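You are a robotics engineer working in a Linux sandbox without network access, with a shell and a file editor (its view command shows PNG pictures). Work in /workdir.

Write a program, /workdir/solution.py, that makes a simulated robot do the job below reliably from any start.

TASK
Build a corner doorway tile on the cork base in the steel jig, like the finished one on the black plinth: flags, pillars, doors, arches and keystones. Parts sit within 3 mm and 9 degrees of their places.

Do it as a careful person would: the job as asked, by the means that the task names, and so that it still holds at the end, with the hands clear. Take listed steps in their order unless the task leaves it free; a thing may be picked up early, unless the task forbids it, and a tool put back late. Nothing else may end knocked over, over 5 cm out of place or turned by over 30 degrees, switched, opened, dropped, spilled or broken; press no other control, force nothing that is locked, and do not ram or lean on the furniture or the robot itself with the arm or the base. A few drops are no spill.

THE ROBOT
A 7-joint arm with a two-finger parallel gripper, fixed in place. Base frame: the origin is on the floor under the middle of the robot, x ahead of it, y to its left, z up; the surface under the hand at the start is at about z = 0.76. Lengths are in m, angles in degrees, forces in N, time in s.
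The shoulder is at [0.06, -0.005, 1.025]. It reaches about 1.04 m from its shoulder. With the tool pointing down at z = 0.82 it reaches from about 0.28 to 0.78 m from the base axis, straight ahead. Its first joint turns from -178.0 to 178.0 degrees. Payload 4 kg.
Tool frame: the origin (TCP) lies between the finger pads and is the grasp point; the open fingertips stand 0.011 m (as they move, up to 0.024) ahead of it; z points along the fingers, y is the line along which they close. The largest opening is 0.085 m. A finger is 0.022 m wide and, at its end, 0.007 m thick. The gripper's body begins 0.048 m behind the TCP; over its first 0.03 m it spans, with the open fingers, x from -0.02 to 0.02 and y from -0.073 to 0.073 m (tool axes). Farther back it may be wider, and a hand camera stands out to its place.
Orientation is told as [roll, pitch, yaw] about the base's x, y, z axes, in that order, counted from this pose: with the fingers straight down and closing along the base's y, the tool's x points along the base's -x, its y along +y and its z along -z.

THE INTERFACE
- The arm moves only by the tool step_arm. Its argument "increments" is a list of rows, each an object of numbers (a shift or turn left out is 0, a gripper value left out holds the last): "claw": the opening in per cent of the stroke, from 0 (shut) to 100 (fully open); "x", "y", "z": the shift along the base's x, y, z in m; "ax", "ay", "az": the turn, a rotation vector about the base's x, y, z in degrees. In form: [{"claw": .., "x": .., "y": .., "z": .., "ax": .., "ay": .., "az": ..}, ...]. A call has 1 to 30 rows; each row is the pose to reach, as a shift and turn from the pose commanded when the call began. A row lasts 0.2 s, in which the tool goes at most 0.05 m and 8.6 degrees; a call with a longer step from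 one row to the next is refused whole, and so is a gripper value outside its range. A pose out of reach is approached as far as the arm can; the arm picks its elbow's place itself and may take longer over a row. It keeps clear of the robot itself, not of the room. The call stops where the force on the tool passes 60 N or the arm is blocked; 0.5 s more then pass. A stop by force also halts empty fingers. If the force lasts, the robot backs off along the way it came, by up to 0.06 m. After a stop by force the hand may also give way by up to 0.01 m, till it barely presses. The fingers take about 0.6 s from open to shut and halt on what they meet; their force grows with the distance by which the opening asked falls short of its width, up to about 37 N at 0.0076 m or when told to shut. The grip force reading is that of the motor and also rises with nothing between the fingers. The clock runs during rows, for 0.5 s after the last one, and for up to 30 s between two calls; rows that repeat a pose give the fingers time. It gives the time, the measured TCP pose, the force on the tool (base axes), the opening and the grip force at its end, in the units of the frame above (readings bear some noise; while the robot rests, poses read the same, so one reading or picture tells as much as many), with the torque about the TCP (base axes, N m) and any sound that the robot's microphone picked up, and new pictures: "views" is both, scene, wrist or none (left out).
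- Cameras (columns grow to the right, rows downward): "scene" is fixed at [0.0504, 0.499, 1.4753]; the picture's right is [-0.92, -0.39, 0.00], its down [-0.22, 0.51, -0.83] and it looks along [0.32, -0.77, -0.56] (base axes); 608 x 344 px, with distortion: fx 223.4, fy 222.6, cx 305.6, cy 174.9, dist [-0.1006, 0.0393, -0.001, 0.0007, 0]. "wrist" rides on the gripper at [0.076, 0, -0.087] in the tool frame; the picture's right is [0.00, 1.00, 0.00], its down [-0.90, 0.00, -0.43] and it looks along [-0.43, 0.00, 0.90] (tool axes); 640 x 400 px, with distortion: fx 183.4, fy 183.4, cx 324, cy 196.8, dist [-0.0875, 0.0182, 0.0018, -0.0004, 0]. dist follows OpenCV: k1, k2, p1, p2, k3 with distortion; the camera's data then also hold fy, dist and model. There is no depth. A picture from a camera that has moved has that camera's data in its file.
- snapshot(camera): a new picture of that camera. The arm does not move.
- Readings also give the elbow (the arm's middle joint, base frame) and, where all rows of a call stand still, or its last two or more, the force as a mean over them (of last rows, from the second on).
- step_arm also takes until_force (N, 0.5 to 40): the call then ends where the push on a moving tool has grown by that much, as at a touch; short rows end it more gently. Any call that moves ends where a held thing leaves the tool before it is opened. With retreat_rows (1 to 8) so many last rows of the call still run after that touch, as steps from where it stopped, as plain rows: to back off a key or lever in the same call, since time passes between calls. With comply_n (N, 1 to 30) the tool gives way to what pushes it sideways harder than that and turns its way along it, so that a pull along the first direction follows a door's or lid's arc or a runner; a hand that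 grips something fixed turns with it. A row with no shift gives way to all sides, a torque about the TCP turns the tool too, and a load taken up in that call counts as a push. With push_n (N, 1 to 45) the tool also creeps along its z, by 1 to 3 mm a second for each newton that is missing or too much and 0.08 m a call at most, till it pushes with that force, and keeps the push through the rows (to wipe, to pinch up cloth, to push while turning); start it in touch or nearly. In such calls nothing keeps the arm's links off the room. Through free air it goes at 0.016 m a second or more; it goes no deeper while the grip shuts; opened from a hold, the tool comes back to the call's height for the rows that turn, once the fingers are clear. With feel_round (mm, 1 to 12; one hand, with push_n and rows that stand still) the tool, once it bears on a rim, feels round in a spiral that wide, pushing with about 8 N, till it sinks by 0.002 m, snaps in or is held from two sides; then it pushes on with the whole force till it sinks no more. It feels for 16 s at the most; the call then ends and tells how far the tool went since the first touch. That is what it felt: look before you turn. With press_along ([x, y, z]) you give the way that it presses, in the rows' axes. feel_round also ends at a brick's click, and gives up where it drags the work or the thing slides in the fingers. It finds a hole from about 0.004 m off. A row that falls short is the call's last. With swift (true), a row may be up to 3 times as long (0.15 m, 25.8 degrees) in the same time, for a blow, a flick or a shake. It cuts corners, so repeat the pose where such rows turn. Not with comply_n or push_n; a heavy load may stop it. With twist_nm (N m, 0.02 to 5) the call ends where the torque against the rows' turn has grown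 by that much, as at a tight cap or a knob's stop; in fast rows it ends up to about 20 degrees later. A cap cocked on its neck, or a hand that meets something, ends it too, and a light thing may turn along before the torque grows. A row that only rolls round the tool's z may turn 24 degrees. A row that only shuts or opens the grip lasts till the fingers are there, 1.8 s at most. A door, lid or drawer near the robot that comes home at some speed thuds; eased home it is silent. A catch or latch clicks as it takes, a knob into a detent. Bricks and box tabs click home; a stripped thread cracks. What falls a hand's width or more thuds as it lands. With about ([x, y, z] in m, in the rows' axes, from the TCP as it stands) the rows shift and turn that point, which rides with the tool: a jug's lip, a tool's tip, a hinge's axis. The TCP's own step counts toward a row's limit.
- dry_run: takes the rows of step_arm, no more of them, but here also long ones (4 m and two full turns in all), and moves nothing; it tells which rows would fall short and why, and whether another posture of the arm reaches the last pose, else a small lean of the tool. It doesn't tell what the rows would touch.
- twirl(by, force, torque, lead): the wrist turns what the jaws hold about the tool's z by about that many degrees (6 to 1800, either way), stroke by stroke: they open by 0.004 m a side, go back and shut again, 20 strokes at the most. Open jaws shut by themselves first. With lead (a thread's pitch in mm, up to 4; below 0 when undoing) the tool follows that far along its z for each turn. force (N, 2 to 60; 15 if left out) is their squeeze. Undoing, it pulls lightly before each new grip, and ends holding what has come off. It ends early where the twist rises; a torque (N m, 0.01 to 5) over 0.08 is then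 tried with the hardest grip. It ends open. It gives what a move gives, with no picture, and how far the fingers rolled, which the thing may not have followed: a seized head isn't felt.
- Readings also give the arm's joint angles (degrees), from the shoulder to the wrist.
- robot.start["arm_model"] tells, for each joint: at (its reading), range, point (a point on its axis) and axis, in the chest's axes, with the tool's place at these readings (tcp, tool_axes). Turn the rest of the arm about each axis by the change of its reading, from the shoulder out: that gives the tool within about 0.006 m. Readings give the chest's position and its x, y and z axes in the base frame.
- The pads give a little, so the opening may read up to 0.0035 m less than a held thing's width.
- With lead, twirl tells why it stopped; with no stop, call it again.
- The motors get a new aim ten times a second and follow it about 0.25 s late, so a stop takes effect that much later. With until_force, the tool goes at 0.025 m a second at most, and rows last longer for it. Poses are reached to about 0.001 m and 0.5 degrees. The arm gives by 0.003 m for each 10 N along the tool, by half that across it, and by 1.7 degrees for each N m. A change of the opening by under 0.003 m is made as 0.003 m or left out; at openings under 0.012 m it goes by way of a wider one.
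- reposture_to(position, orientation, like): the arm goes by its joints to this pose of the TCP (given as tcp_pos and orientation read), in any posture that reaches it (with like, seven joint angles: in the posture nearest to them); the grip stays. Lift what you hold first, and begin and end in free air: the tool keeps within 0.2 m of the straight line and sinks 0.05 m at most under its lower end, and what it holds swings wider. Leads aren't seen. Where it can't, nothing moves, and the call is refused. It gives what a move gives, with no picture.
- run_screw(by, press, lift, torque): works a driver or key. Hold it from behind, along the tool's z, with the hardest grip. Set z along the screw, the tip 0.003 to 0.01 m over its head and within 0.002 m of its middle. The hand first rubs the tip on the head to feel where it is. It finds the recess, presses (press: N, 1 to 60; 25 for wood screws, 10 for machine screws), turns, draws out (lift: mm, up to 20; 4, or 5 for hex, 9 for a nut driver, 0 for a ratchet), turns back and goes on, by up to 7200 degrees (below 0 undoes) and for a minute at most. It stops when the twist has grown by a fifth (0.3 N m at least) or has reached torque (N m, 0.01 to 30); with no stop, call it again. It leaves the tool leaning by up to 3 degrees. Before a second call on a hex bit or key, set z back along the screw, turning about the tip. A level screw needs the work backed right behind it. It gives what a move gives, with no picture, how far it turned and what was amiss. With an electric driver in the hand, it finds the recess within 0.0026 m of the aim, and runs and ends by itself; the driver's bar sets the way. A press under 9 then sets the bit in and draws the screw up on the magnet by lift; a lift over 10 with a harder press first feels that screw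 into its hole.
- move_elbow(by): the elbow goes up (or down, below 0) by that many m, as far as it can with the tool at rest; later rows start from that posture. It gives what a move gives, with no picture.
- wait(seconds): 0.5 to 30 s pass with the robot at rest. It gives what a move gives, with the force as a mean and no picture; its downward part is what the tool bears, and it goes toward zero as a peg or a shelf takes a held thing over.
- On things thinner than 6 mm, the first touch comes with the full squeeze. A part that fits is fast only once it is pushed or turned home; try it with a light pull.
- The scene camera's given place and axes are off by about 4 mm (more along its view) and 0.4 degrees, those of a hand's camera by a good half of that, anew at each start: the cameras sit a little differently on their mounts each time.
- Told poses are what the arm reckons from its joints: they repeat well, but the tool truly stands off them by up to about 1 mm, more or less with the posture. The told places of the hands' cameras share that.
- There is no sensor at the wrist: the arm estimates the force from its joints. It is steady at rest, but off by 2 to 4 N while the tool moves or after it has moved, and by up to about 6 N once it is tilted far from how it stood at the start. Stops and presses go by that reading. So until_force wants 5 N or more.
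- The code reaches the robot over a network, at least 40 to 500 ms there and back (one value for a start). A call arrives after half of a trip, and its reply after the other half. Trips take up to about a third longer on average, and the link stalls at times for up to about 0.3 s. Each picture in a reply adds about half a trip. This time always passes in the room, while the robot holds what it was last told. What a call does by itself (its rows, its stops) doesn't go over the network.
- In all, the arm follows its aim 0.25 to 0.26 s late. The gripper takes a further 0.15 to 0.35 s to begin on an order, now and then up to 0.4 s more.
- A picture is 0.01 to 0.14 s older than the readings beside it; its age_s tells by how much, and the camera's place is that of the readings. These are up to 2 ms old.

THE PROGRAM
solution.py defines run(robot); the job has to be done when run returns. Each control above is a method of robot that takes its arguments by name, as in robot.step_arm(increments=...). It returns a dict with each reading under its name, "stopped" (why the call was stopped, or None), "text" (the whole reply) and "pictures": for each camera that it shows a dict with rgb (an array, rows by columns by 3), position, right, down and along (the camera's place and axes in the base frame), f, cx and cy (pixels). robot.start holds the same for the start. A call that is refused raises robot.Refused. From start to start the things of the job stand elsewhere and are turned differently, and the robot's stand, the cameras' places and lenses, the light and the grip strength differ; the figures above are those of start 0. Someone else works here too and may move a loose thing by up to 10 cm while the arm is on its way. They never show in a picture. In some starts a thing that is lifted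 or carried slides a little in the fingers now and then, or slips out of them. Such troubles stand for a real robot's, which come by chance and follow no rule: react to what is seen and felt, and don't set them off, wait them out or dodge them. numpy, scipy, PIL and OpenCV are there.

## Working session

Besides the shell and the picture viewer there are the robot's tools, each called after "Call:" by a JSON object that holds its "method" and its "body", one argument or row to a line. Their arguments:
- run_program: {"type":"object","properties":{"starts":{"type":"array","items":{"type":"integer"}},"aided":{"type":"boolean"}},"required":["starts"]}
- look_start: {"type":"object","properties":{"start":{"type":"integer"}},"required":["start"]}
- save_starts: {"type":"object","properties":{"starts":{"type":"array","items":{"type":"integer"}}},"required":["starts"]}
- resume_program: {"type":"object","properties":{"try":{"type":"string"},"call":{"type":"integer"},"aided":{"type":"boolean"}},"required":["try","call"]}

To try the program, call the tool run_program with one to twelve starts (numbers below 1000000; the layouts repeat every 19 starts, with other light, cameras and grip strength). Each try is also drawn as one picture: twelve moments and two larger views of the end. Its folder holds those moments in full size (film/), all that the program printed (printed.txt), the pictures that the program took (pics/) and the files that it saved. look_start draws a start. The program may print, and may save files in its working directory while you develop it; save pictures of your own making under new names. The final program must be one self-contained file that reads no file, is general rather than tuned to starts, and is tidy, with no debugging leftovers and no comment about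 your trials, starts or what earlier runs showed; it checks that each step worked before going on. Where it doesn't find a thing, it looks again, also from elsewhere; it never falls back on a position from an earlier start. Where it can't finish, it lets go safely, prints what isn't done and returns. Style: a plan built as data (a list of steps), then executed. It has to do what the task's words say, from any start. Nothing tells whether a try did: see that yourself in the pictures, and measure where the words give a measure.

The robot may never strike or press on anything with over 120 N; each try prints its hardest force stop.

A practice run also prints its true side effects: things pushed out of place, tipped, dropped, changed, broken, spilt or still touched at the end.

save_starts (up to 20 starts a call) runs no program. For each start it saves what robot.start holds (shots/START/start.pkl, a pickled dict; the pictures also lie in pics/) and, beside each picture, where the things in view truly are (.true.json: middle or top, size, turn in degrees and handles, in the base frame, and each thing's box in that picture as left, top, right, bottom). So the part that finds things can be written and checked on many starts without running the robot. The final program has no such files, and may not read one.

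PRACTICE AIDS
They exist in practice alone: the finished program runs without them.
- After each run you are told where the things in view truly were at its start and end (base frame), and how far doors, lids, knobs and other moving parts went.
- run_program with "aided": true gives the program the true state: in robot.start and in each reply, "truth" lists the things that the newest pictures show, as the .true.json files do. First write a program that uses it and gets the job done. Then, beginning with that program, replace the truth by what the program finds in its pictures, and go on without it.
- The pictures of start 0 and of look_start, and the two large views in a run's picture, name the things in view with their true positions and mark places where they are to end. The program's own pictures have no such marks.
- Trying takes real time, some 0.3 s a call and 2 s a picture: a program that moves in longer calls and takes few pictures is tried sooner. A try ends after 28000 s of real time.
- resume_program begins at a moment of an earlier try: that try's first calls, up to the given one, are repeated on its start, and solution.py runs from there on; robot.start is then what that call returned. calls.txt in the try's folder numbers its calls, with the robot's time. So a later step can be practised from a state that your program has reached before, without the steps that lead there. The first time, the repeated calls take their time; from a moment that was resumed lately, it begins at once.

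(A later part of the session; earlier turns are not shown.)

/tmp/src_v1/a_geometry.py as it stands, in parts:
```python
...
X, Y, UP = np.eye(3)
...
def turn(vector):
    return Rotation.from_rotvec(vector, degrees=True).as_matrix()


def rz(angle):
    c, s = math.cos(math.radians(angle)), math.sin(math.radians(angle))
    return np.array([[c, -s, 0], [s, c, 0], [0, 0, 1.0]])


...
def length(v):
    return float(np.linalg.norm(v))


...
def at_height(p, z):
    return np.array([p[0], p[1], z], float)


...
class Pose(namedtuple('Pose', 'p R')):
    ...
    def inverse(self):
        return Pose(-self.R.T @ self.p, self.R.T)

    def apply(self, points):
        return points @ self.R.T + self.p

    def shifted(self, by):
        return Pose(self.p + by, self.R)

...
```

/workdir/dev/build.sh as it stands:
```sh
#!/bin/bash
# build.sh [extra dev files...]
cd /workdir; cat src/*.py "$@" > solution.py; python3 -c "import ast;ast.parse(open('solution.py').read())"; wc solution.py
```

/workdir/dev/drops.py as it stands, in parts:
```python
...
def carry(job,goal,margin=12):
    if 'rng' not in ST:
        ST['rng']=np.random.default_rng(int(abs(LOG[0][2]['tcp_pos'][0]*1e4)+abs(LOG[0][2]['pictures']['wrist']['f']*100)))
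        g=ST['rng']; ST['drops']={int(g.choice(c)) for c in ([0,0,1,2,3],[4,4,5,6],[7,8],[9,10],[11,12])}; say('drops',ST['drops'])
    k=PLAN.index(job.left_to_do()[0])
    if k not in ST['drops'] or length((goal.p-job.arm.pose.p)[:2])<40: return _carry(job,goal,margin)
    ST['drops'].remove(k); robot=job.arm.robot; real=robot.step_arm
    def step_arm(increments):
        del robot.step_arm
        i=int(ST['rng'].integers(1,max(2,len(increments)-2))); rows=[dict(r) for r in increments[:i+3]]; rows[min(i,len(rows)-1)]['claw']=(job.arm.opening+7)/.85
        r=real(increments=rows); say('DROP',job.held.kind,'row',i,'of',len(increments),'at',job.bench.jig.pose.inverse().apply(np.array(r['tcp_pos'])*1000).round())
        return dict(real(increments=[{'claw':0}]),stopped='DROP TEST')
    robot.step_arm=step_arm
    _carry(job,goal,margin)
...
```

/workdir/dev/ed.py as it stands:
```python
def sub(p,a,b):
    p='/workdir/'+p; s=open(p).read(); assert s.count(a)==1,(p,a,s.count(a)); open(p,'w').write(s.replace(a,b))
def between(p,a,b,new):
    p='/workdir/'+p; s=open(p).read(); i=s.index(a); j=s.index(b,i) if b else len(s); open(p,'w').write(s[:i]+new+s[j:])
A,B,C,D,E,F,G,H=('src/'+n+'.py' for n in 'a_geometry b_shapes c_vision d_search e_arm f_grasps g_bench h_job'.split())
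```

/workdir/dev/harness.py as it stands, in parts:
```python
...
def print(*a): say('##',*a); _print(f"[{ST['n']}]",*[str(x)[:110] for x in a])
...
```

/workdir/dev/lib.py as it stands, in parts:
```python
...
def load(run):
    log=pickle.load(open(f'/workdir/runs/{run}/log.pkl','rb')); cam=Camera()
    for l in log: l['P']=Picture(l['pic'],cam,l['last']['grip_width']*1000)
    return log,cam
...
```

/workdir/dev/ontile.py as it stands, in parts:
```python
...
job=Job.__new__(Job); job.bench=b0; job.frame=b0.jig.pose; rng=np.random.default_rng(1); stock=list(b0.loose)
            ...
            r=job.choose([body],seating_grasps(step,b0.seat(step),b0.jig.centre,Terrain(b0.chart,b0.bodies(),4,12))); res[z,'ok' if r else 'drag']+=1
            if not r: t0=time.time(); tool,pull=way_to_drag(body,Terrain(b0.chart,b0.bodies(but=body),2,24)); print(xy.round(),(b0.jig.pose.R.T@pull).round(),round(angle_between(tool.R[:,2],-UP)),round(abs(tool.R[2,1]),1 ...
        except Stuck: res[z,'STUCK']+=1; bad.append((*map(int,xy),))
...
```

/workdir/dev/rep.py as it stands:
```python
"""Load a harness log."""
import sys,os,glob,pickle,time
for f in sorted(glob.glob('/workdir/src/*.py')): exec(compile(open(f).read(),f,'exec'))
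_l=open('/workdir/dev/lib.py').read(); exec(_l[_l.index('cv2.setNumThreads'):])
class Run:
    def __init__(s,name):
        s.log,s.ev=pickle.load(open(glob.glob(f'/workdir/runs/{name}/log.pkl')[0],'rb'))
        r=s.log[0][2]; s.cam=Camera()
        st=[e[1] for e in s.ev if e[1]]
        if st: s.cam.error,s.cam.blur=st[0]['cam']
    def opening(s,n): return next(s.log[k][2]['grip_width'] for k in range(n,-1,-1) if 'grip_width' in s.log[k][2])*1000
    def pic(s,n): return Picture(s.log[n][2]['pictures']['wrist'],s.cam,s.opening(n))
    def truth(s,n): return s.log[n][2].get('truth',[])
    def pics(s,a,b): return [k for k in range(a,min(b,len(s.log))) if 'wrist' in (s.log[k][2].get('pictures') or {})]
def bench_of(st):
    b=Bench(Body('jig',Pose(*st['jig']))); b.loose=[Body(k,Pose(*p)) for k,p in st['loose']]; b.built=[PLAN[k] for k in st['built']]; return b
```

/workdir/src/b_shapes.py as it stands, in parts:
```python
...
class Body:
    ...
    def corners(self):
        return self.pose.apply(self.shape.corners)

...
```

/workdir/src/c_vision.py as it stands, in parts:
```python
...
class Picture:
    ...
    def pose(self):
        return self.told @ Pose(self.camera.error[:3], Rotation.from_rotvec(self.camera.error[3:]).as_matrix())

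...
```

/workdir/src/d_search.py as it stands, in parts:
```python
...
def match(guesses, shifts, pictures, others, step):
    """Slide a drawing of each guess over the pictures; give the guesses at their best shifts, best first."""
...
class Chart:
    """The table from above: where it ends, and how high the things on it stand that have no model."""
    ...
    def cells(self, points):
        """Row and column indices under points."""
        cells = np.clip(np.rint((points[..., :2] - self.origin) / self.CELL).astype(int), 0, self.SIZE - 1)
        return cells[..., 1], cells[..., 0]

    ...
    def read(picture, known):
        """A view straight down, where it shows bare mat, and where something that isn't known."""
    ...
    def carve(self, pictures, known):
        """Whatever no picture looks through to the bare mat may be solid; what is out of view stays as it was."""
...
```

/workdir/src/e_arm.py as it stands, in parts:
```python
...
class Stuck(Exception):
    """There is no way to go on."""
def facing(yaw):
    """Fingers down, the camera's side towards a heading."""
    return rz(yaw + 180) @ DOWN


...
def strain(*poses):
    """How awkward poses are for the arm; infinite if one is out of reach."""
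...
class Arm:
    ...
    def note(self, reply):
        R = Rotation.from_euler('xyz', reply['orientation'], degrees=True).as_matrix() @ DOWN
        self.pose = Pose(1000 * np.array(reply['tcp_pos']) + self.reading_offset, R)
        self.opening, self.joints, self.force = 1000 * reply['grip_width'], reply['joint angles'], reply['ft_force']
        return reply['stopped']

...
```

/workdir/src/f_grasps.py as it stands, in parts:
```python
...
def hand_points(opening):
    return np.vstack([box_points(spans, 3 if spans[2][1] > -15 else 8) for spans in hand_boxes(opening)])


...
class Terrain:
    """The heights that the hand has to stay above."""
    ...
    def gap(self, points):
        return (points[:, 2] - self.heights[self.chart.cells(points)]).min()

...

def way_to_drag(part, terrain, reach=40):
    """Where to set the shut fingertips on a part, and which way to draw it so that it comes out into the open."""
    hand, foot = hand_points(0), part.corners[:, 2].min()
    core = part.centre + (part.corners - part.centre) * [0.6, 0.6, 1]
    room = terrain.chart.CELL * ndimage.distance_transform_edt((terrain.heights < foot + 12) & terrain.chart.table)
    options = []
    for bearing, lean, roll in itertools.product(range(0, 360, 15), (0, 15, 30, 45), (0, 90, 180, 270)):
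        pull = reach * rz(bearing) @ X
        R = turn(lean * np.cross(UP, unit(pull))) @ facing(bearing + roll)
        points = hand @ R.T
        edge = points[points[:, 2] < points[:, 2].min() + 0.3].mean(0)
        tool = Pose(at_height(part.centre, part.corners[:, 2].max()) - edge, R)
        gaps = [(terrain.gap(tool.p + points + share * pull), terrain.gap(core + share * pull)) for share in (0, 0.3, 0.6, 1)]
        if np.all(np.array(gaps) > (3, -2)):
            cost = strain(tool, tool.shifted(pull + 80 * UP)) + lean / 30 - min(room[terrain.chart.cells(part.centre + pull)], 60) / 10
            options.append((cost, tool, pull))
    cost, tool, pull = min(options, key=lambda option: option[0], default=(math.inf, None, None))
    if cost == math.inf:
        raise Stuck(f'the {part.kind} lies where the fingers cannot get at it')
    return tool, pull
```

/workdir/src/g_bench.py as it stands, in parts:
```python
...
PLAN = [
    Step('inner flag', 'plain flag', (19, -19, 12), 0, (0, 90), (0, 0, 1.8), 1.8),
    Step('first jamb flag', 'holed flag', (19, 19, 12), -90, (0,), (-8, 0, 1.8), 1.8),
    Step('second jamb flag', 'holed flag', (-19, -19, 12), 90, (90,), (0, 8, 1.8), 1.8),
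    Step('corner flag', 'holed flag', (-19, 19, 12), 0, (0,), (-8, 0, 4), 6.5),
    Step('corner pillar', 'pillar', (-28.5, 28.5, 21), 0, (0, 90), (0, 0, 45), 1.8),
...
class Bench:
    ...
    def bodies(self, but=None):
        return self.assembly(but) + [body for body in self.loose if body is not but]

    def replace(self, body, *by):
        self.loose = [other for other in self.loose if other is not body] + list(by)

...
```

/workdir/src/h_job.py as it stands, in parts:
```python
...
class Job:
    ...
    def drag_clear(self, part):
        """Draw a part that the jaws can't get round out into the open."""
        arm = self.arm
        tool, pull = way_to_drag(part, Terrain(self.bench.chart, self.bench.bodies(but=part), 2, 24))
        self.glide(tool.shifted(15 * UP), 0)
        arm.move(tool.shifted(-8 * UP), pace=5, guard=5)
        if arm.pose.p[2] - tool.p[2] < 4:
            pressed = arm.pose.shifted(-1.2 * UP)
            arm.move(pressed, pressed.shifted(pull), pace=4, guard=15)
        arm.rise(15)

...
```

```bash
cd /workdir; cat > /tmp/d.py <<'E'
exec(open('/workdir/dev/rep.py').read())
import re
tot=0
for d in sorted(glob.glob('/workdir/runs/01[3-9]_*')):
    if not os.path.exists(d+'/diag.txt'): continue
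    L=open(d+'/diag.txt').read().split('\n'); n=sum('took' in l for l in L); tot+=n
    ev=[l for i,l in enumerate(L) if '##' in l and ('fingers as' in l or 'left' in l) ]
    if not ev: continue
    R=Run(d.split('/')[-1])
    for l in ev:
        k=int(re.match(r'\[(\d+)',l).group(1)); st=[e[1] for e in R.ev if e[1] and e[1]['n']<=k][-1]; J=Pose(*st['jig'])
        took=[e[1]['n'] for e in R.ev if e[0]=='took' and e[1]['n']<=k]
        P=lambda n:J.inverse().apply(np.array(next(R.log[m][2]['tcp_pos'] for m in range(n,0,-1) if R.log[m][2].get('tcp_pos')))*1000).round()
        print(d[-12:],l[:70],'| from',took and P(took[-1]),'at',P(k),'calls since',took and k-took[-1])
print(tot)
E
python3 /tmp/d.py
```

```text
014_start100 [170 378s] ## first jamb flag: stopped in row 5: the held thing left t | from [] at [-142.  -29.   46.] calls since []
014_start100 [171 380s] ## first jamb flag: the holed flag is not in the fingers as | from [] at [-142.  -28.   73.] calls since []
014_start100 [727 1527s] ## inner flag: the plain flag is not in the fingers as it  | from [] at [ 335. -439.   38.] calls since []
014_start202 [213 394s] ## corner flag: stopped in row 10: the held thing left the  | from [] at [289. -94.  39.] calls since []
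014_start202 [214 396s] ## corner flag: the holed flag is not in the fingers as it  | from [] at [356. -70.  67.] calls since []
015_start100 [62 133s] ## inner flag: stopped in row 7: the held thing left the too | from [-154.   34.   24.] at [-92. -14.  48.] calls since 1
015_start100 [63 135s] ## inner flag: the plain flag is not in the fingers as it sh | from [-154.   34.   24.] at [-120.    0.   64.] calls since 2
015_start107 [344 642s] ## first jamb flag: the holed flag is not in the fingers as | from [396. -15.  25.] at [397. -15.  41.] calls since 59
015_start202 [110 181s] ## first jamb flag: stopped in row 8: the held thing left t | from [-112.  102.   24.] at [-73.  75.  44.] calls since 1
015_start202 [111 183s] ## first jamb flag: the holed flag is not in the fingers as | from [-112.  102.   24.] at [-114.  106.   63.] calls since 2
015_start213 [171 296s] ## first jamb flag: stopped in row 14: the held thing left  | from [-153.   28.   25.] at [20. 26. 70.] calls since 1
015_start213 [285 561s] ## first jamb flag: stopped in row 10: the held thing left  | from [-153.  -15.   24.] at [-51.  16.  69.] calls since 1
016_start301 [487 887s] ## second keystone: a part has left its place | from [-148.  -60.   29.] at [ 35. -93. 147.] calls since 19
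016_start302 [69 151s] ## inner flag: stopped in row 5: the held thing left the too | from [-128.  -18.   23.] at [-105.  -36.   37.] calls since 1
016_start302 [70 153s] ## inner flag: the plain flag is not in the fingers as it sh | from [-128.  -18.   23.] at [-120.  -29.   63.] calls since 2
016_start303 [62 121s] ## inner flag: stopped in row 4: the held thing left the too | from [-243.  122.   27.] at [-243.  123.   88.] calls since 1
016_start303 [148 271s] ## first jamb flag: stopped in row 8: the held thing left t | from [148. -22.  24.] at [114.  13.  36.] calls since 1
016_start303 [149 273s] ## first jamb flag: the holed flag is not in the fingers as | from [148. -22.  24.] at [141. -19.  64.] calls since 2
016_start304 [493 1015s] ## second keystone: a part has left its place | from [-76. 119.  28.] at [ 31. -95. 148.] calls since 18
017_start307 [295 519s] ## second door: stopped in row 5: the held thing left the t | from [246. -25.  65.] at [216. -54.  97.] calls since 1
017_start311 [270 464s] ## second door: stopped in row 5: the held thing left the t | from [246. -15.  66.] at [217. -16.  98.] calls since 1
017_start315 [254 399s] ## second jamb: stopped in row 20: the held thing left the  | from [ 239. -110.   46.] at [-19. -90.  66.] calls since 1
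018_start308 [579 983s] ## first arch: stopped in row 3: the held thing left the to | from [ 237. -225.   32.] at [ 199. -231.   91.] calls since 3
018_start318 [744 1356s] ## second arch: stopped in row 9: the held thing left the  | from [153. -38.  32.] at [ 53. -47.  74.] calls since 1
018_start318 [819 1512s] ## second arch: stopped in row 11: the held thing left the | from [140. -34.  22.] at [150. -28.  48.] calls since 1
018_start320 [240 448s] ## corner flag: stopped in row 5: the held thing left the t | from [-232.   74.   25.] at [-225.   72.   99.] calls since 1
018_start320 [312 573s] ## corner flag: stopped in row 10: the held thing left the  | from [121.   7.  26.] at [45. 24. 71.] calls since 1
018_start329 [153 318s] ## inner flag: stopped in row 9: the held thing left the to | from [120.   1.  25.] at [ 18. -19.  54.] calls since 1
018_start329 [154 321s] ## inner flag: the plain flag is not in the fingers as it s | from [120.   1.  25.] at [120.   0.  64.] calls since 2
018_start329 [234 452s] ## second jamb flag: stopped in row 11: the held thing left | from [  53. -115.   24.] at [-25. -58.  69.] calls since 1
018_start329 [724 1337s] ## second keystone: the keystone is not in the fingers as  | from [ -97. -174.   28.] at [-220.  -20.   52.] calls since 23
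019_start355 [89 146s] ## first jamb flag: the holed flag is not in the fingers as  | from [-159.  -61.   24.] at [-135. -143.   42.] calls since 27
586
```

```bash
cd /workdir; python3 - <<'E'
exec(open('/workdir/dev/ed.py').read())
between(F,"def way_to_drag(",None,'''def way_to_drag(part, terrain, reach=40):
    """Where to set the shut fingertips on a part, and which way to draw it so that it comes out into the open."""
    hand, (foot, top) = hand_points(0), np.sort(part.corners[:, 2])[[0, -1]]
    core = part.centre + (part.corners - part.centre) * [0.6, 0.6, 1]
    room = terrain.chart.CELL * ndimage.distance_transform_edt((terrain.heights < foot + 12) & terrain.chart.table)
    options = []
    for bearing, lean, roll, ahead in itertools.product(range(0, 360, 15), (0, 15, 30, 45), range(0, 360, 30), (0, 5)):
        way = rz(bearing) @ X
        R = turn(lean * np.cross(UP, way)) @ facing(bearing + roll)
        points, pull = hand @ R.T, reach * way
        tips = points[hand[:, 2] > hand[:, 2].max() - 0.1]
        tool = Pose(at_height(part.centre + ahead * way, top) - tips[tips[:, 2] < tips[:, 2].min() + 0.5].mean(0), R)
        if all(terrain.gap(tool.p + points + share * pull) > 3 and terrain.gap(core + share * pull) > -2 for share in (0, 0.3, 0.6, 1)):
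            openness = min(room[terrain.chart.cells(part.centre + pull)], 60)
            options.append((strain(tool, tool.shifted(pull + 80 * UP)) + lean / 30 + ahead / 5 - openness / 10, tool, pull))
    cost, tool, pull = min(options, key=lambda option: option[0], default=(math.inf, None, None))
    if cost == math.inf:
        raise Stuck(f'the {part.kind} lies where the fingers cannot get at it')
    return tool, pull
''')
sub(H,'''        tool, pull = way_to_drag(part, Terrain(self.bench.chart, self.bench.bodies(but=part), 2, 24))''','''        tool, pull = way_to_drag(part, Terrain(self.bench.chart, self.bench.bodies(but=part), 0, 24))''')
sub('dev/ontile.py',"b0.bodies(but=body),2,24)","b0.bodies(but=body),0,24)")
E
export OMP_NUM_THREADS=1 OPENBLAS_NUM_THREADS=1; (timeout 550 python3 dev/ontile.py 019_start322 12 40 > /tmp/t1.txt & timeout 550 python3 dev/ontile.py 019_start321 11 30 > /tmp/t2.txt; wait); cat /tmp/t1.txt /tmp/t2.txt
cat > dev/resume.py <<'E'

# ======== dev: go on from the state in an earlier log
FROM='/workdir/runs/018_start308/log.pkl'
_init2=Job.__init__
def init2(job,robot):
    log,ev=pickle.load(open(FROM,'rb')); rs=robot.start; robot.start=log[0][2]; _init2(job,robot); robot.start=rs; job.arm.note(robot.wait(seconds=0.5))
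    S=[e[1] for e in ev if e[0]=='survey']; cam=job.arm.camera; cam.error,cam.blur=S[0]['cam']
    def bench_of(st):
        b=Bench(Body('jig',Pose(*st['jig']))); b.loose=[Body(k,Pose(*p)) for k,p in st['loose']]; b.built=[PLAN[k] for k in st['built']]; return b
    ns=[k for k in range(1,S[0]['n']+1) if 'wrist' in (log[k][2].get('pictures') or {})]
    pics=[Picture(log[k][2]['pictures']['wrist'],cam,85) for k in ns]; k=next(i for i in range(len(pics)) if i>=7 and abs(pics[i].tool.p[2]-925)<4); pics=pics[k-8:k+15]
    b0=bench_of(S[0]); chart=Chart(b0.jig.pose.p,pics); chart.first_views,chart.first_known=pics[8:],b0.bodies(); chart.carve(pics,b0.bodies())
    job.bench=bench_of(S[-1]); job.bench.chart=chart; job.frame=b0.jig.pose; ST['surveys']=1
Job.__init__=init2
E
dev/build.sh dev/harness.py dev/resume.py
```

```text
[-1. 75.] [-40.  -0.   0.] 0 0.0 1s | [ -0. -12.] [ 35. -20.   0.] 30 0.4 1s | [35.  9.] [40.  0.  0.] 45 0.6 1s | [33.  7.] [ 35. -20.   0.] 45 0.6 1s | second keystone [((0, 'drag'), 1), ((0, 'ok'), 25), ((6.4, 'ok'), 4), ((19.6, 'STUCK'), 6), ((19.6, 'drag'), 9), ((19.6, 'ok'), 1)] [(-12, 14), (-7, 13), (8, 11), (-14, -2), (15, 4), (-7, 16)]
[ -0. -12.] [ 35. -20.   0.] 15 0.1 2s | [ -4. -18.] [ 35. -20.   0.] 0 0.0 1s | [ -3. -23.] [ 35. -20.   0.] 0 0.0 1s | first keystone [((0, 'ok'), 18), ((6.4, 'ok'), 2), ((19.6, 'STUCK'), 4), ((19.6, 'drag'), 7), ((19.6, 'ok'), 3)] [(-7, 13), (-12, -4), (-12, 5), (3, 6)]
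  1921  10753 105498 solution.py
```

Call:
{"method": "resume_program", "body": {
  "try": "018_start308",
  "call": 772,
  "aided": true
}}

```text
start 308: the program ran to its end; ended at 1650 s after 198 calls; force stops 0; side effects: ct jig was pushed out of place; picture: runs/020_start308/film.png
truly, at the start (base frame, m): holed floor flag middle [0.724, -0.259, 0.764], turned 5.0 degrees; holed floor flag middle [0.644, -0.203, 0.764], turned 178.0 degrees; holed floor flag middle [0.572, -0.166, 0.764], turned -5.0 degrees; plain floor flag middle [0.577, -0.081, 0.764], turned -119.0 degrees; corner pillar middle [0.499, -0.15, 0.798], turned 147.0 degrees; door jamb middle [0.315, -0.291, 0.788], turned 86.0 degrees; door jamb middle [0.284, -0.527, 0.788], turned -62.0 degrees; plank door middle [0.348, -0.452, 0.795], turned -110.0 degrees; plank door middle [0.309, -0.437, 0.795], turned -110.0 degrees; stone arch middle [0.215, -0.499, 0.774], turned 147.0 degrees; stone arch middle [0.245, -0.381, 0.774], turned -91.0 degrees; ochre keystone middle [0.386, -0.204, 0.768], turned -109.0 degrees; ochre keystone middle [0.642, -0.359, 0.768], turned 33.0 degrees; steel tile jig middle [0.492, -0.322, 0.777], turned -135.0 degrees; finished sample tile middle [0.693, -0.092, 0.818], turned -135.0 degrees; rough plaster cast middle [0.573, -0.431, 0.766], turned -135.0 degrees
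truly, at the end (base frame, m): holed floor flag middle [0.559, -0.294, 0.776], turned 156.0 degrees; holed floor flag middle [0.541, -0.243, 0.776], turned -24.0 degrees; holed floor flag middle [0.575, -0.26, 0.776], turned -115.0 degrees; plain floor flag middle [0.524, -0.278, 0.776], turned -114.0 degrees; corner pillar middle [0.588, -0.255, 0.819], turned -116.0 degrees; door jamb middle [0.563, -0.306, 0.809], turned -115.0 degrees; door jamb middle [0.536, -0.23, 0.809], turned 154.0 degrees; plank door middle [0.575, -0.281, 0.811], turned -116.0 degrees; plank door middle [0.562, -0.243, 0.811], turned -26.0 degrees; stone arch middle [0.555, -0.239, 0.843], turned 155.0 degrees; stone arch middle [0.572, -0.288, 0.843], turned -116.0 degrees; ochre keystone middle [0.562, -0.243, 0.853], turned 154.0 degrees; ochre keystone middle [0.576, -0.28, 0.853], turned 64.0 degrees; steel tile jig middle [0.55, -0.268, 0.777], turned -115.0 degrees; slotted parts holder middle [0.328, -0.445, 0.769], turned -110.0 degrees; rough plaster cast middle [0.573, -0.431, 0.766], turned -135.0 degrees
[45] second keystone: the keystone lay where the jaws could not take it
[89] second keystone: the keystone lay where the jaws could not take it
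[198] The tile is built.
calls 198 sim 1650s real 421s cpu 80s feels 0
TRUTH all seated | peak force 4
```

```bash
cd /workdir; grep -v "  sits\|  jig q" runs/020_start308/diag.txt | cut -c1-420 | tail -22
```

```text
[0 0s] /workdir/runs/020_start308 ['stopped', 'text', 'time_s', 'tcp_pos', 'orientation', 'ft_force', 'torque', 'grip_width', 'gripper_force', 'joint angles', 'elbow', 'chest position', 'chest axes', 'taken', 'truth', 'pictures', 'arm_model']
[41 1370s] survey 9s cpu missing [] built 12 cam [ 0.5  2.  -0.1  0.2 -0.   0. ] 1.10 [('key', -5, -31, 32, 100)]
[45 1390s]   DRAG from [ -5. -31.  32.] tool z [-0.7  0.1 -0.7] forces [[0.7, -0.2, -3.6], [1.7, 1.7, -2.9], [1.0, 0.9, -3.4]] [[0.5168, -0.2612, 0.8187], [0.4964, -0.2968, 0.8176], [0.4962, -0.2958, 0.8327]] [None, None, None]
[45 1390s] ## second keystone: the keystone lay where the jaws could not take it
[85 1442s] survey 9s cpu missing [] built 12 cam [ 0.5  2.  -0.1  0.2 -0.   0. ] 1.10 [('key', -3, -31, 33, 101)]
[89 1465s]   DRAG from [ -3. -31.  33.] tool z [ 0.  0. -1.] forces [[1.6, -1.8, 2.5], [1.2, -0.5, 0.2], [1.0, -1.8, -0.9]] [[0.5197, -0.2572, 0.8215], [0.499, -0.2916, 0.8199], [0.4998, -0.2914, 0.835]] ["stopped in row 15: the force on the tool changed by as much as was asked; the commanded pose now lies on the row's line, as far along as the tool got", None, None]
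[89 1465s] ## second keystone: the keystone lay where the jaws could not take it
[130 1518s]   suspects [-20.  39.  22.] [-76. 142.   8.] [ 29. -85.  10.] [43. 40. 14.] [-19.   2.  61.] [ -5. -32.  24.]
[139 1539s]     id keystone q 0.30 g 1372 [-74. 138.   8.] [ 0.  0. -1.]
[148 1562s]     id keystone q 0.28 g 1340 [-73. 141.   8.] [ 0.  0. -1.]
[148 1562s]     id keystone q 0.37 g 1976 [-71. 140.   0.] [ 0.4 -0.4  0.8]
[148 1562s]     id keystone q 0.89 g 4912 [ 29. -85.  11.] [0. 1. 0.]
[148 1562s] survey 35s cpu missing [] built 12 cam [ 0.5  2.  -0.1  0.2 -0.   0. ] 1.10 [('key', 29, -85, 11, 90)]
[148 1562s] == second keystone 0.3s at [ 29. -85.  11.] r 475 up [0. 1. 0.] slack 7 turn: close [1. 0. 0.] slants 50 40 -> up [0. 0. 1.] at [139. -98.   8.]
[155 1584s]   examine q 0.85 moved [ 0.4 -0.6  0. ] 0.5 truth d [ 1.3  0.8 -0.2] yaw 178.8 tilt 90
[161 1590s]   took w 17.6 hold-nominal [0.1 0.  0.1]
[163 1595s]   hold same [0. 0.] -0.0 to seat [-159.8 -109.   -68.2] truth d [ 0.9  1.  -0.3] yaw 179.7 tilt 1
[167 1601s] == second keystone 0.1s at [139. -98.   8.] r 490 up [0. 0. 1.] slack 7 direct lean 0
[173 1610s]   examine q 0.87 moved [ 0.1 -0.5  0. ] 0.3 truth d [1.3 0.4 0. ] yaw 0.3 tilt 0
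[177 1615s]   took w 20.9 hold-nominal [-0.1  0.   0.4]
[179 1620s]   hold same [ 0. -0.] 0.0 to seat [-0.1 -0.3 28.3] truth d [1.2 0.5 0. ] yaw -0.2 tilt 0
[198 1650s] ## The tile is built.
```

```bash
cd /workdir; python3 - <<'E'
exec(open('/workdir/dev/ed.py').read())
sub(F,"+ lean / 30 + ahead / 5 -","+ lean / 15 + ahead / 5 -")
s=open('/workdir/dev/drops.py').read()
s=s.replace("i=int(ST['rng'].integers(1,max(2,len(increments)-2)));","i=max(1,len(increments)-1-int(ST['rng'].integers(0,5)));")
s=s.replace("length((goal.p-job.arm.pose.p)[:2])<40:","length((goal.p-job.arm.pose.p)[:2])<40 or length((goal.p-job.bench.jig.centre)[:2])>60:")
s=s.replace("([0,0,1,2,3],[4,4,5,6],[7,8],[9,10],[11,12])","([0,1,2,3],[4,5,6],[7,8],[9,10],[11,12])")
s=s.replace("for c in (","for c in g.permutation(np.array(").replace("[11,12])}","[11,12]),object))[:4]}")
s=s.replace("        del robot.step_arm\n","        if length((job.arm.pose.p+1000*np.array([increments[-1][a] for a in 'xyz'])-goal.p)[:2])>3: return real(increments=increments)\n        del robot.step_arm\n")
open('/workdir/dev/drops2.py','w').write(s); print(s)
import numpy as np
g=np.random.default_rng(1); print({int(g.choice(c)) for c in g.permutation(np.array(([0,1,2,3],[4,5,6],[7,8],[9,10],[11,12]),object))[:4]})
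E
dev/build.sh dev/harness.py dev/drops2.py
```

```text
# ======== dev: let parts fall on purpose
LIMIT.update(surveys=14,real=5000)
_carry=Job.carry
def carry(job,goal,margin=12):
    if 'rng' not in ST:
        ST['rng']=np.random.default_rng(int(abs(LOG[0][2]['tcp_pos'][0]*1e4)+abs(LOG[0][2]['pictures']['wrist']['f']*100)))
        g=ST['rng']; ST['drops']={int(g.choice(c)) for c in g.permutation(np.array([0,1,2,3],[4,5,6],[7,8],[9,10],[11,12]),object))[:4]}; say('drops',ST['drops'])
    k=PLAN.index(job.left_to_do()[0])
    if k not in ST['drops'] or length((goal.p-job.arm.pose.p)[:2])<40 or length((goal.p-job.bench.jig.centre)[:2])>60: return _carry(job,goal,margin)
    ST['drops'].remove(k); robot=job.arm.robot; real=robot.step_arm
    def step_arm(increments):
        if length((job.arm.pose.p+1000*np.array([increments[-1][a] for a in 'xyz'])-goal.p)[:2])>3: return real(increments=increments)
        del robot.step_arm
        i=max(1,len(increments)-1-int(ST['rng'].integers(0,5))); rows=[dict(r) for r in increments[:i+3]]; rows[min(i,len(rows)-1)]['claw']=(job.arm.opening+7)/.85
        r=real(increments=rows); say('DROP',job.held.kind,'row',i,'of',len(increments),'at',job.bench.jig.pose.inverse().apply(np.array(r['tcp_pos'])*1000).round())
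        return dict(real(increments=[{'claw':0}]),stopped='DROP TEST')
    robot.step_arm=step_arm
    _carry(job,goal,margin)
Job.carry=carry

{3, 12, 4, 7}
  1927  10739 105784 solution.py
Traceback (most recent call last):
  File "<string>", line 1, in <module>
    import ast;ast.parse(open('solution.py').read())
               ~~~~~~~~~^^^^^^^^^^^^^^^^^^^^^^^^^^^^
    return compile(source, filename, mode, flags,
                   _feature_version=feature_version, optimize=optimize)
  File "<unknown>", line 1915
    g=ST['rng']; ST['drops']={int(g.choice(c)) for c in g.permutation(np.array([0,1,2,3],[4,5,6],[7,8],[9,10],[11,12]),object))[:4]}; say('drops',ST['drops'])
                                                                                                                              ^
SyntaxError: closing parenthesis ')' does not match opening parenthesis '{'
```

Call:
{"method": "run_program", "body": {
  "starts": [342,344,347,348,351,354],
  "aided": true
}}

```text
start 342: the program crashed; ended at 0 s after 0 calls; force stops 0; side effects: none; picture: runs/021_start342/film.png
truly, at the start (base frame, m): holed floor flag middle [0.737, -0.218, 0.764], turned -71.0 degrees; holed floor flag middle [0.372, -0.244, 0.764], turned 50.0 degrees; holed floor flag middle [0.651, -0.204, 0.764], turned -179.0 degrees; plain floor flag middle [0.445, -0.176, 0.764], turned -29.0 degrees; corner pillar middle [0.288, -0.418, 0.798], turned 59.0 degrees; door jamb middle [0.421, -0.369, 0.788], turned -46.0 degrees; door jamb middle [0.315, -0.385, 0.788], turned 18.0 degrees; plank door middle [0.38, -0.479, 0.795], turned -174.0 degrees; plank door middle [0.375, -0.437, 0.795], turned -174.0 degrees; stone arch middle [0.625, -0.089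, 0.774], turned 121.0 degrees; stone arch middle [0.259, -0.355, 0.774], turned 82.0 degrees; ochre keystone middle [0.591, -0.175, 0.768], turned -66.0 degrees; ochre keystone middle [0.665, -0.317, 0.768], turned -60.0 degrees; finished sample tile middle [0.728, -0.056, 0.818], turned -135.0 degrees; steel tile jig middle [0.527, -0.286, 0.777], turned -135.0 degrees; rough plaster cast middle [0.608, -0.396, 0.766], turned -135.0 degrees
truly, at the end (base frame, m): holed floor flag middle [0.737, -0.218, 0.764], turned -71.0 degrees; holed floor flag middle [0.372, -0.244, 0.764], turned 50.0 degrees; holed floor flag middle [0.651, -0.204, 0.764], turned -179.0 degrees; plain floor flag middle [0.445, -0.176, 0.764], turned -29.0 degrees; corner pillar middle [0.288, -0.418, 0.798], turned 59.0 degrees; door jamb middle [0.421, -0.369, 0.788], turned -46.0 degrees; door jamb middle [0.315, -0.385, 0.788], turned 18.0 degrees; plank door middle [0.38, -0.479, 0.795], turned -174.0 degrees; plank door middle [0.375, -0.437, 0.795], turned -174.0 degrees; stone arch middle [0.625, -0.089, 0.774], turned 121.0 degrees; stone arch middle [0.259, -0.355, 0.774], turned 82.0 degrees; ochre keystone middle [0.591, -0.175, 0.768], turned -66.0 degrees; ochre keystone middle [0.665, -0.317, 0.768], turned -60.0 degrees; finished sample tile middle [0.728, -0.056, 0.818], turned -135.0 degrees; steel tile jig middle [0.527, -0.286, 0.777], turned -135.0 degrees; rough plaster cast middle [0.608, -0.396, 0.766], turned -135.0 degrees
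Traceback (most recent call last):
  File "solution.py", line 1915
    g=ST['rng']; ST['drops']={int(g.choice(c)) for c in g.permutation(np.array([0,1,2,3],[4,5,6],[7,8],[9,10],[11,12]),object))[:4]}; say('drops',ST['drops'])
                                                                                                                              ^
SyntaxError: closing parenthesis ')' does not match opening parenthesis '{'

start 344: the program crashed; ended at 0 s after 0 calls; force stops 0; side effects: none; picture: runs/021_start344/film.png
truly, at the start (base frame, m): holed floor flag middle [0.356, -0.612, 0.764], turned 57.0 degrees; holed floor flag middle [0.206, -0.648, 0.764], turned -4.0 degrees; holed floor flag middle [0.294, -0.479, 0.764], turned -90.0 degrees; plain floor flag middle [0.132, -0.408, 0.764], turned -107.0 degrees; corner pillar middle [-0.186, -0.417, 0.798], turned -101.0 degrees; door jamb middle [0.013, -0.539, 0.788], turned -44.0 degrees; door jamb middle [0.224, -0.527, 0.788], turned -150.0 degrees; plank door middle [-0.104, -0.505, 0.795], turned 172.0 degrees; plank door middle [-0.098, -0.464, 0.795], turned 172.0 degrees; stone arch middle [0.001, -0.398, 0.774], turned -46.0 degrees; stone arch middle [0.068, -0.392, 0.774], turned 116.0 degrees; ochre keystone middle [0.215, -0.588, 0.768], turned 110.0 degrees; ochre keystone middle [0.298, -0.552, 0.768], turned -63.0 degrees; finished sample tile middle [0.425, -0.505, 0.818], turned 180.0 degrees; steel tile jig middle [0.12, -0.525, 0.777], turned 180.0 degrees
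truly, at the end (base frame, m): holed floor flag middle [0.356, -0.612, 0.764], turned 57.0 degrees; holed floor flag middle [0.206, -0.648, 0.764], turned -4.0 degrees; holed floor flag middle [0.294, -0.479, 0.764], turned -90.0 degrees; plain floor flag middle [0.132, -0.408, 0.764], turned -107.0 degrees; corner pillar middle [-0.186, -0.417, 0.798], turned -101.0 degrees; door jamb middle [0.013, -0.539, 0.788], turned -44.0 degrees; door jamb middle [0.224, -0.527, 0.788], turned -150.0 degrees; plank door middle [-0.104, -0.505, 0.795], turned 172.0 degrees; plank door middle [-0.098, -0.464, 0.795], turned 172.0 degrees; stone arch middle [0.001, -0.398, 0.774], turned -46.0 degrees; stone arch middle [0.068, -0.392, 0.774], turned 116.0 degrees; ochre keystone middle [0.215, -0.588, 0.768], turned 110.0 degrees; ochre keystone middle [0.298, -0.552, 0.768], turned -63.0 degrees; finished sample tile middle [0.425, -0.505, 0.818], turned 180.0 degrees; steel tile jig middle [0.12, -0.525, 0.777], turned 180.0 degrees
Traceback (most recent call last):
  File "solution.py", line 1915
    g=ST['rng']; ST['drops']={int(g.choice(c)) for c in g.permutation(np.array([0,1,2,3],[4,5,6],[7,8],[9,10],[11,12]),object))[:4]}; say('drops',ST['drops'])
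                                                                                                                              ^
SyntaxError: closing parenthesis ')' does not match opening parenthesis '{'

start 347: the program crashed; ended at 0 s after 0 calls; force stops 0; side effects: none; picture: runs/021_start347/film.png
truly, at the start (base frame, m): holed floor flag middle [0.457, -0.651, 0.764], turned -7.0 degrees; holed floor flag middle [0.361, -0.643, 0.764], turned -161.0 degrees; holed floor flag middle [0.382, -0.435, 0.764], turned -99.0 degrees; plain floor flag middle [0.424, -0.56, 0.764], turned -107.0 degrees; corner pillar middle [0.01, -0.405, 0.798], turned -155.0 degrees; door jamb middle [-0.101, -0.361, 0.788], turned -178.0 degrees; door jamb middle [0.122, -0.375, 0.788], turned -70.0 degrees; plank door middle [0.046, -0.51, 0.795], turned 144.0 degrees; plank door middle [0.071, -0.477, 0.795], turned 144.0 degrees; stone arch middle [0.231, -0.401, 0.774], turned 163.0 degrees; stone arch middle [0.07, -0.378, 0.774], turned -102.0 degrees; ochre keystone middle [0.16, -0.414, 0.768], turned 76.0 degrees; ochre keystone middle [0.478, -0.592, 0.768], turned -136.0 degrees; finished sample tile middle [0.575, -0.505, 0.818], turned 180.0 degrees; steel tile jig middle [0.27, -0.525, 0.777], turned 180.0 degrees
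truly, at the end (base frame, m): holed floor flag middle [0.457, -0.651, 0.764], turned -7.0 degrees; holed floor flag middle [0.361, -0.643, 0.764], turned -161.0 degrees; holed floor flag middle [0.382, -0.435, 0.764], turned -99.0 degrees; plain floor flag middle [0.424, -0.56, 0.764], turned -107.0 degrees; corner pillar middle [0.01, -0.405, 0.798], turned -155.0 degrees; door jamb middle [-0.101, -0.361, 0.788], turned -178.0 degrees; door jamb middle [0.122, -0.375, 0.788], turned -70.0 degrees; plank door middle [0.046, -0.51, 0.795], turned 144.0 degrees; plank door middle [0.071, -0.477, 0.795], turned 144.0 degrees; stone arch middle [0.231, -0.401, 0.774], turned 163.0 degrees; stone arch middle [0.07, -0.378, 0.774], turned -102.0 degrees; ochre keystone middle [0.16, -0.414, 0.768], turned 76.0 degrees; ochre keystone middle [0.478, -0.592, 0.768], turned -136.0 degrees; finished sample tile middle [0.575, -0.505, 0.818], turned 180.0 degrees; steel tile jig middle [0.27, -0.525, 0.777], turned 180.0 degrees
Traceback (most recent call last):
  File "solution.py", line 1915
    g=ST['rng']; ST['drops']={int(g.choice(c)) for c in g.permutation(np.array([0,1,2,3],[4,5,6],[7,8],[9,10],[11,12]),object))[:4]}; say('drops',ST['drops'])
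                                                                                                                              ^
SyntaxError: closing parenthesis ')' does not match opening parenthesis '{'

start 348: the program crashed; ended at 0 s after 0 calls; force stops 0; side effects: none; picture: runs/021_start348/film.png
truly, at the start (base frame, m): holed floor flag middle [0.428, -0.386, 0.764], turned -133.0 degrees; holed floor flag middle [0.215, -0.401, 0.764], turned -167.0 degrees; holed floor flag middle [0.28, -0.391, 0.764], turned -123.0 degrees; plain floor flag middle [0.36, -0.408, 0.764], turned -6.0 degrees; corner pillar middle [0.429, -0.562, 0.798], turned 61.0 degrees; door jamb middle [-0.088, -0.406, 0.788], turned 163.0 degrees; door jamb middle [0.358, -0.499, 0.788], turned 129.0 degrees; plank door middle [0.043, -0.55, 0.795], turned 170.0 degrees; plank door middle [0.05, -0.509, 0.795], turned 170.0 degrees; stone arch middle [0.089, -0.437, 0.774], turned -20.0 degrees; stone arch middle [0.105, -0.389, 0.774], turned -177.0 degrees; ochre keystone middle [0.49, -0.505, 0.768], turned 172.0 degrees; ochre keystone middle [0.366, -0.351, 0.768], turned 57.0 degrees
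truly, at the end (base frame, m): holed floor flag middle [0.428, -0.386, 0.764], turned -133.0 degrees; holed floor flag middle [0.215, -0.401, 0.764], turned -167.0 degrees; holed floor flag middle [0.28, -0.391, 0.764], turned -123.0 degrees; plain floor flag middle [0.36, -0.408, 0.764], turned -6.0 degrees; corner pillar middle [0.429, -0.562, 0.798], turned 61.0 degrees; door jamb middle [-0.088, -0.406, 0.788], turned 163.0 degrees; door jamb middle [0.358, -0.499, 0.788], turned 129.0 degrees; plank door middle [0.043, -0.55, 0.795], turned 170.0 degrees; plank door middle [0.05, -0.509, 0.795], turned 170.0 degrees; stone arch middle [0.089, -0.437, 0.774], turned -20.0 degrees; stone arch middle [0.105, -0.389, 0.774], turned -177.0 degrees; ochre keystone middle [0.49, -0.505, 0.768], turned 172.0 degrees; ochre keystone middle [0.366, -0.351, 0.768], turned 57.0 degrees
Traceback (most recent call last):
  File "solution.py", line 1915
    g=ST['rng']; ST['drops']={int(g.choice(c)) for c in g.permutation(np.array([0,1,2,3],[4,5,6],[7,8],[9,10],[11,12]),object))[:4]}; say('drops',ST['drops'])
                                                                                                                              ^
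SyntaxError: closing parenthesis ')' does not match opening parenthesis '{'

start 351: the program crashed; ended at 0 s after 0 calls; force stops 0; side effects: none; picture: runs/021_start351/film.png
truly, at the start (base frame, m): holed floor flag middle [0.322, -0.534, 0.764], turned 78.0 degrees; holed floor flag middle [0.322, -0.455, 0.764], turned -52.0 degrees; holed floor flag middle [0.405, -0.497, 0.764], turned -166.0 degrees; plain floor flag middle [0.433, -0.7, 0.764], turned 142.0 degrees; corner pillar middle [-0.132, -0.501, 0.798], turned -55.0 degrees; door jamb middle [0.395, -0.615, 0.788], turned -80.0 degrees; door jamb middle [0.123, -0.492, 0.788], turned 148.0 degrees; plank door middle [-0.02, -0.569, 0.795], turned 176.0 degrees; plank door middle [-0.016, -0.528, 0.795], turned 176.0 degrees; stone arch middle [0.155, -0.423, 0.774], turned 42.0 degrees; stone arch middle [0.037, -0.452, 0.774], turned -126.0 degrees; ochre keystone middle [0.219, -0.467, 0.768], turned 168.0 degrees; ochre keystone middle [0.317, -0.612, 0.768], turned 50.0 degrees; steel tile jig middle [0.22, -0.575, 0.777], turned -180.0 degrees; slotted parts holder middle [-0.018, -0.549, 0.769], turned 176.0 degrees; rough plaster cast middle [0.2, -0.71, 0.766], turned -180.0 degrees
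truly, at the end (base frame, m): holed floor flag middle [0.322, -0.534, 0.764], turned 78.0 degrees; holed floor flag middle [0.322, -0.455, 0.764], turned -52.0 degrees; holed floor flag middle [0.405, -0.497, 0.764], turned -166.0 degrees; plain floor flag middle [0.433, -0.7, 0.764], turned 142.0 degrees; corner pillar middle [-0.132, -0.501, 0.798], turned -55.0 degrees; door jamb middle [0.395, -0.615, 0.788], turned -80.0 degrees; door jamb middle [0.123, -0.492, 0.788], turned 148.0 degrees; plank door middle [-0.02, -0.569, 0.795], turned 176.0 degrees; plank door middle [-0.016, -0.528, 0.795], turned 176.0 degrees; stone arch middle [0.155, -0.423, 0.774], turned 42.0 degrees; stone arch middle [0.037, -0.452, 0.774], turned -126.0 degrees; ochre keystone middle [0.219, -0.467, 0.768], turned 168.0 degrees; ochre keystone middle [0.317, -0.612, 0.768], turned 50.0 degrees; steel tile jig middle [0.22, -0.575, 0.777], turned -180.0 degrees; slotted parts holder middle [-0.018, -0.549, 0.769], turned 176.0 degrees; rough plaster cast middle [0.2, -0.71, 0.766], turned -180.0 degrees
Traceback (most recent call last):
  File "solution.py", line 1915
    g=ST['rng']; ST['drops']={int(g.choice(c)) for c in g.permutation(np.array([0,1,2,3],[4,5,6],[7,8],[9,10],[11,12]),object))[:4]}; say('drops',ST['drops'])
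                                                                                                                              ^
SyntaxError: closing parenthesis ')' does not match opening parenthesis '{'

start 354: the program crashed; ended at 0 s after 0 calls; force stops 0; side effects: none; picture: runs/021_start354/film.png
truly, at the start (base frame, m): holed floor flag middle [0.215, -0.272, 0.764], turned 155.0 degrees; holed floor flag middle [0.306, -0.189, 0.764], turned -94.0 degrees; holed floor flag middle [0.428, -0.081, 0.764], turned -9.0 degrees; plain floor flag middle [0.546, -0.229, 0.764], turned -3.0 degrees; corner pillar middle [0.271, -0.252, 0.798], turned 149.0 degrees; door jamb middle [0.199, -0.463, 0.788], turned -70.0 degrees; door jamb middle [0.397, -0.143, 0.788], turned 75.0 degrees; plank door middle [0.262, -0.411, 0.795], turned -147.0 degrees; plank door middle [0.239, -0.376, 0.795], turned -147.0 degrees; stone arch middle [0.321, -0.345, 0.774], turned 170.0 degrees; stone arch middle [0.474, -0.029, 0.774], turned 137.0 degrees; ochre keystone middle [0.548, -0.121, 0.768], turned -64.0 degrees; ochre keystone middle [0.63, -0.17, 0.768], turned -41.0 degrees; steel tile jig middle [0.421, -0.251, 0.777], turned -135.0 degrees; slotted parts holder middle [0.251, -0.393, 0.769], turned -147.0 degrees; rough plaster cast middle [0.502, -0.361, 0.766], turned -135.0 degrees
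truly, at the end (base frame, m): holed floor flag middle [0.215, -0.272, 0.764], turned 155.0 degrees; holed floor flag middle [0.306, -0.189, 0.764], turned -94.0 degrees; holed floor flag middle [0.428, -0.081, 0.764], turned -9.0 degrees; plain floor flag middle [0.546, -0.229, 0.764], turned -3.0 degrees; corner pillar middle [0.271, -0.252, 0.798], turned 149.0 degrees; door jamb middle [0.199, -0.463, 0.788], turned -70.0 degrees; door jamb middle [0.397, -0.143, 0.788], turned 75.0 degrees; plank door middle [0.262, -0.411, 0.795], turned -147.0 degrees; plank door middle [0.239, -0.376, 0.795], turned -147.0 degrees; stone arch middle [0.321, -0.345, 0.774], turned 170.0 degrees; stone arch middle [0.474, -0.029, 0.774], turned 137.0 degrees; ochre keystone middle [0.548, -0.121, 0.768], turned -64.0 degrees; ochre keystone middle [0.63, -0.17, 0.768], turned -41.0 degrees; steel tile jig middle [0.421, -0.251, 0.777], turned -135.0 degrees; slotted parts holder middle [0.251, -0.393, 0.769], turned -147.0 degrees; rough plaster cast middle [0.502, -0.361, 0.766], turned -135.0 degrees
Traceback (most recent call last):
  File "solution.py", line 1915
    g=ST['rng']; ST['drops']={int(g.choice(c)) for c in g.permutation(np.array([0,1,2,3],[4,5,6],[7,8],[9,10],[11,12]),object))[:4]}; say('drops',ST['drops'])
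                                                                                                                              ^
SyntaxError: closing parenthesis ')' does not match opening parenthesis '{'
```

```bash
cd /workdir; sed -i 's/np.array(\[0,1,2,3\]/np.array(([0,1,2,3]/' dev/drops2.py; dev/build.sh dev/harness.py dev/drops2.py && python3 -c "
import runpy; d=runpy.run_path('solution.py'); print('loads', d['LIMIT'])"; grep -n "permutation" dev/drops2.py | cut -c1-160
```

```text
  1927  10739 105785 solution.py
loads {'real': 5000, 'surveys': 14}
8:        g=ST['rng']; ST['drops']={int(g.choice(c)) for c in g.permutation(np.array(([0,1,2,3],[4,5,6],[7,8],[9,10],[11,12]),object))[:4]}; say('drops',ST['dro
```

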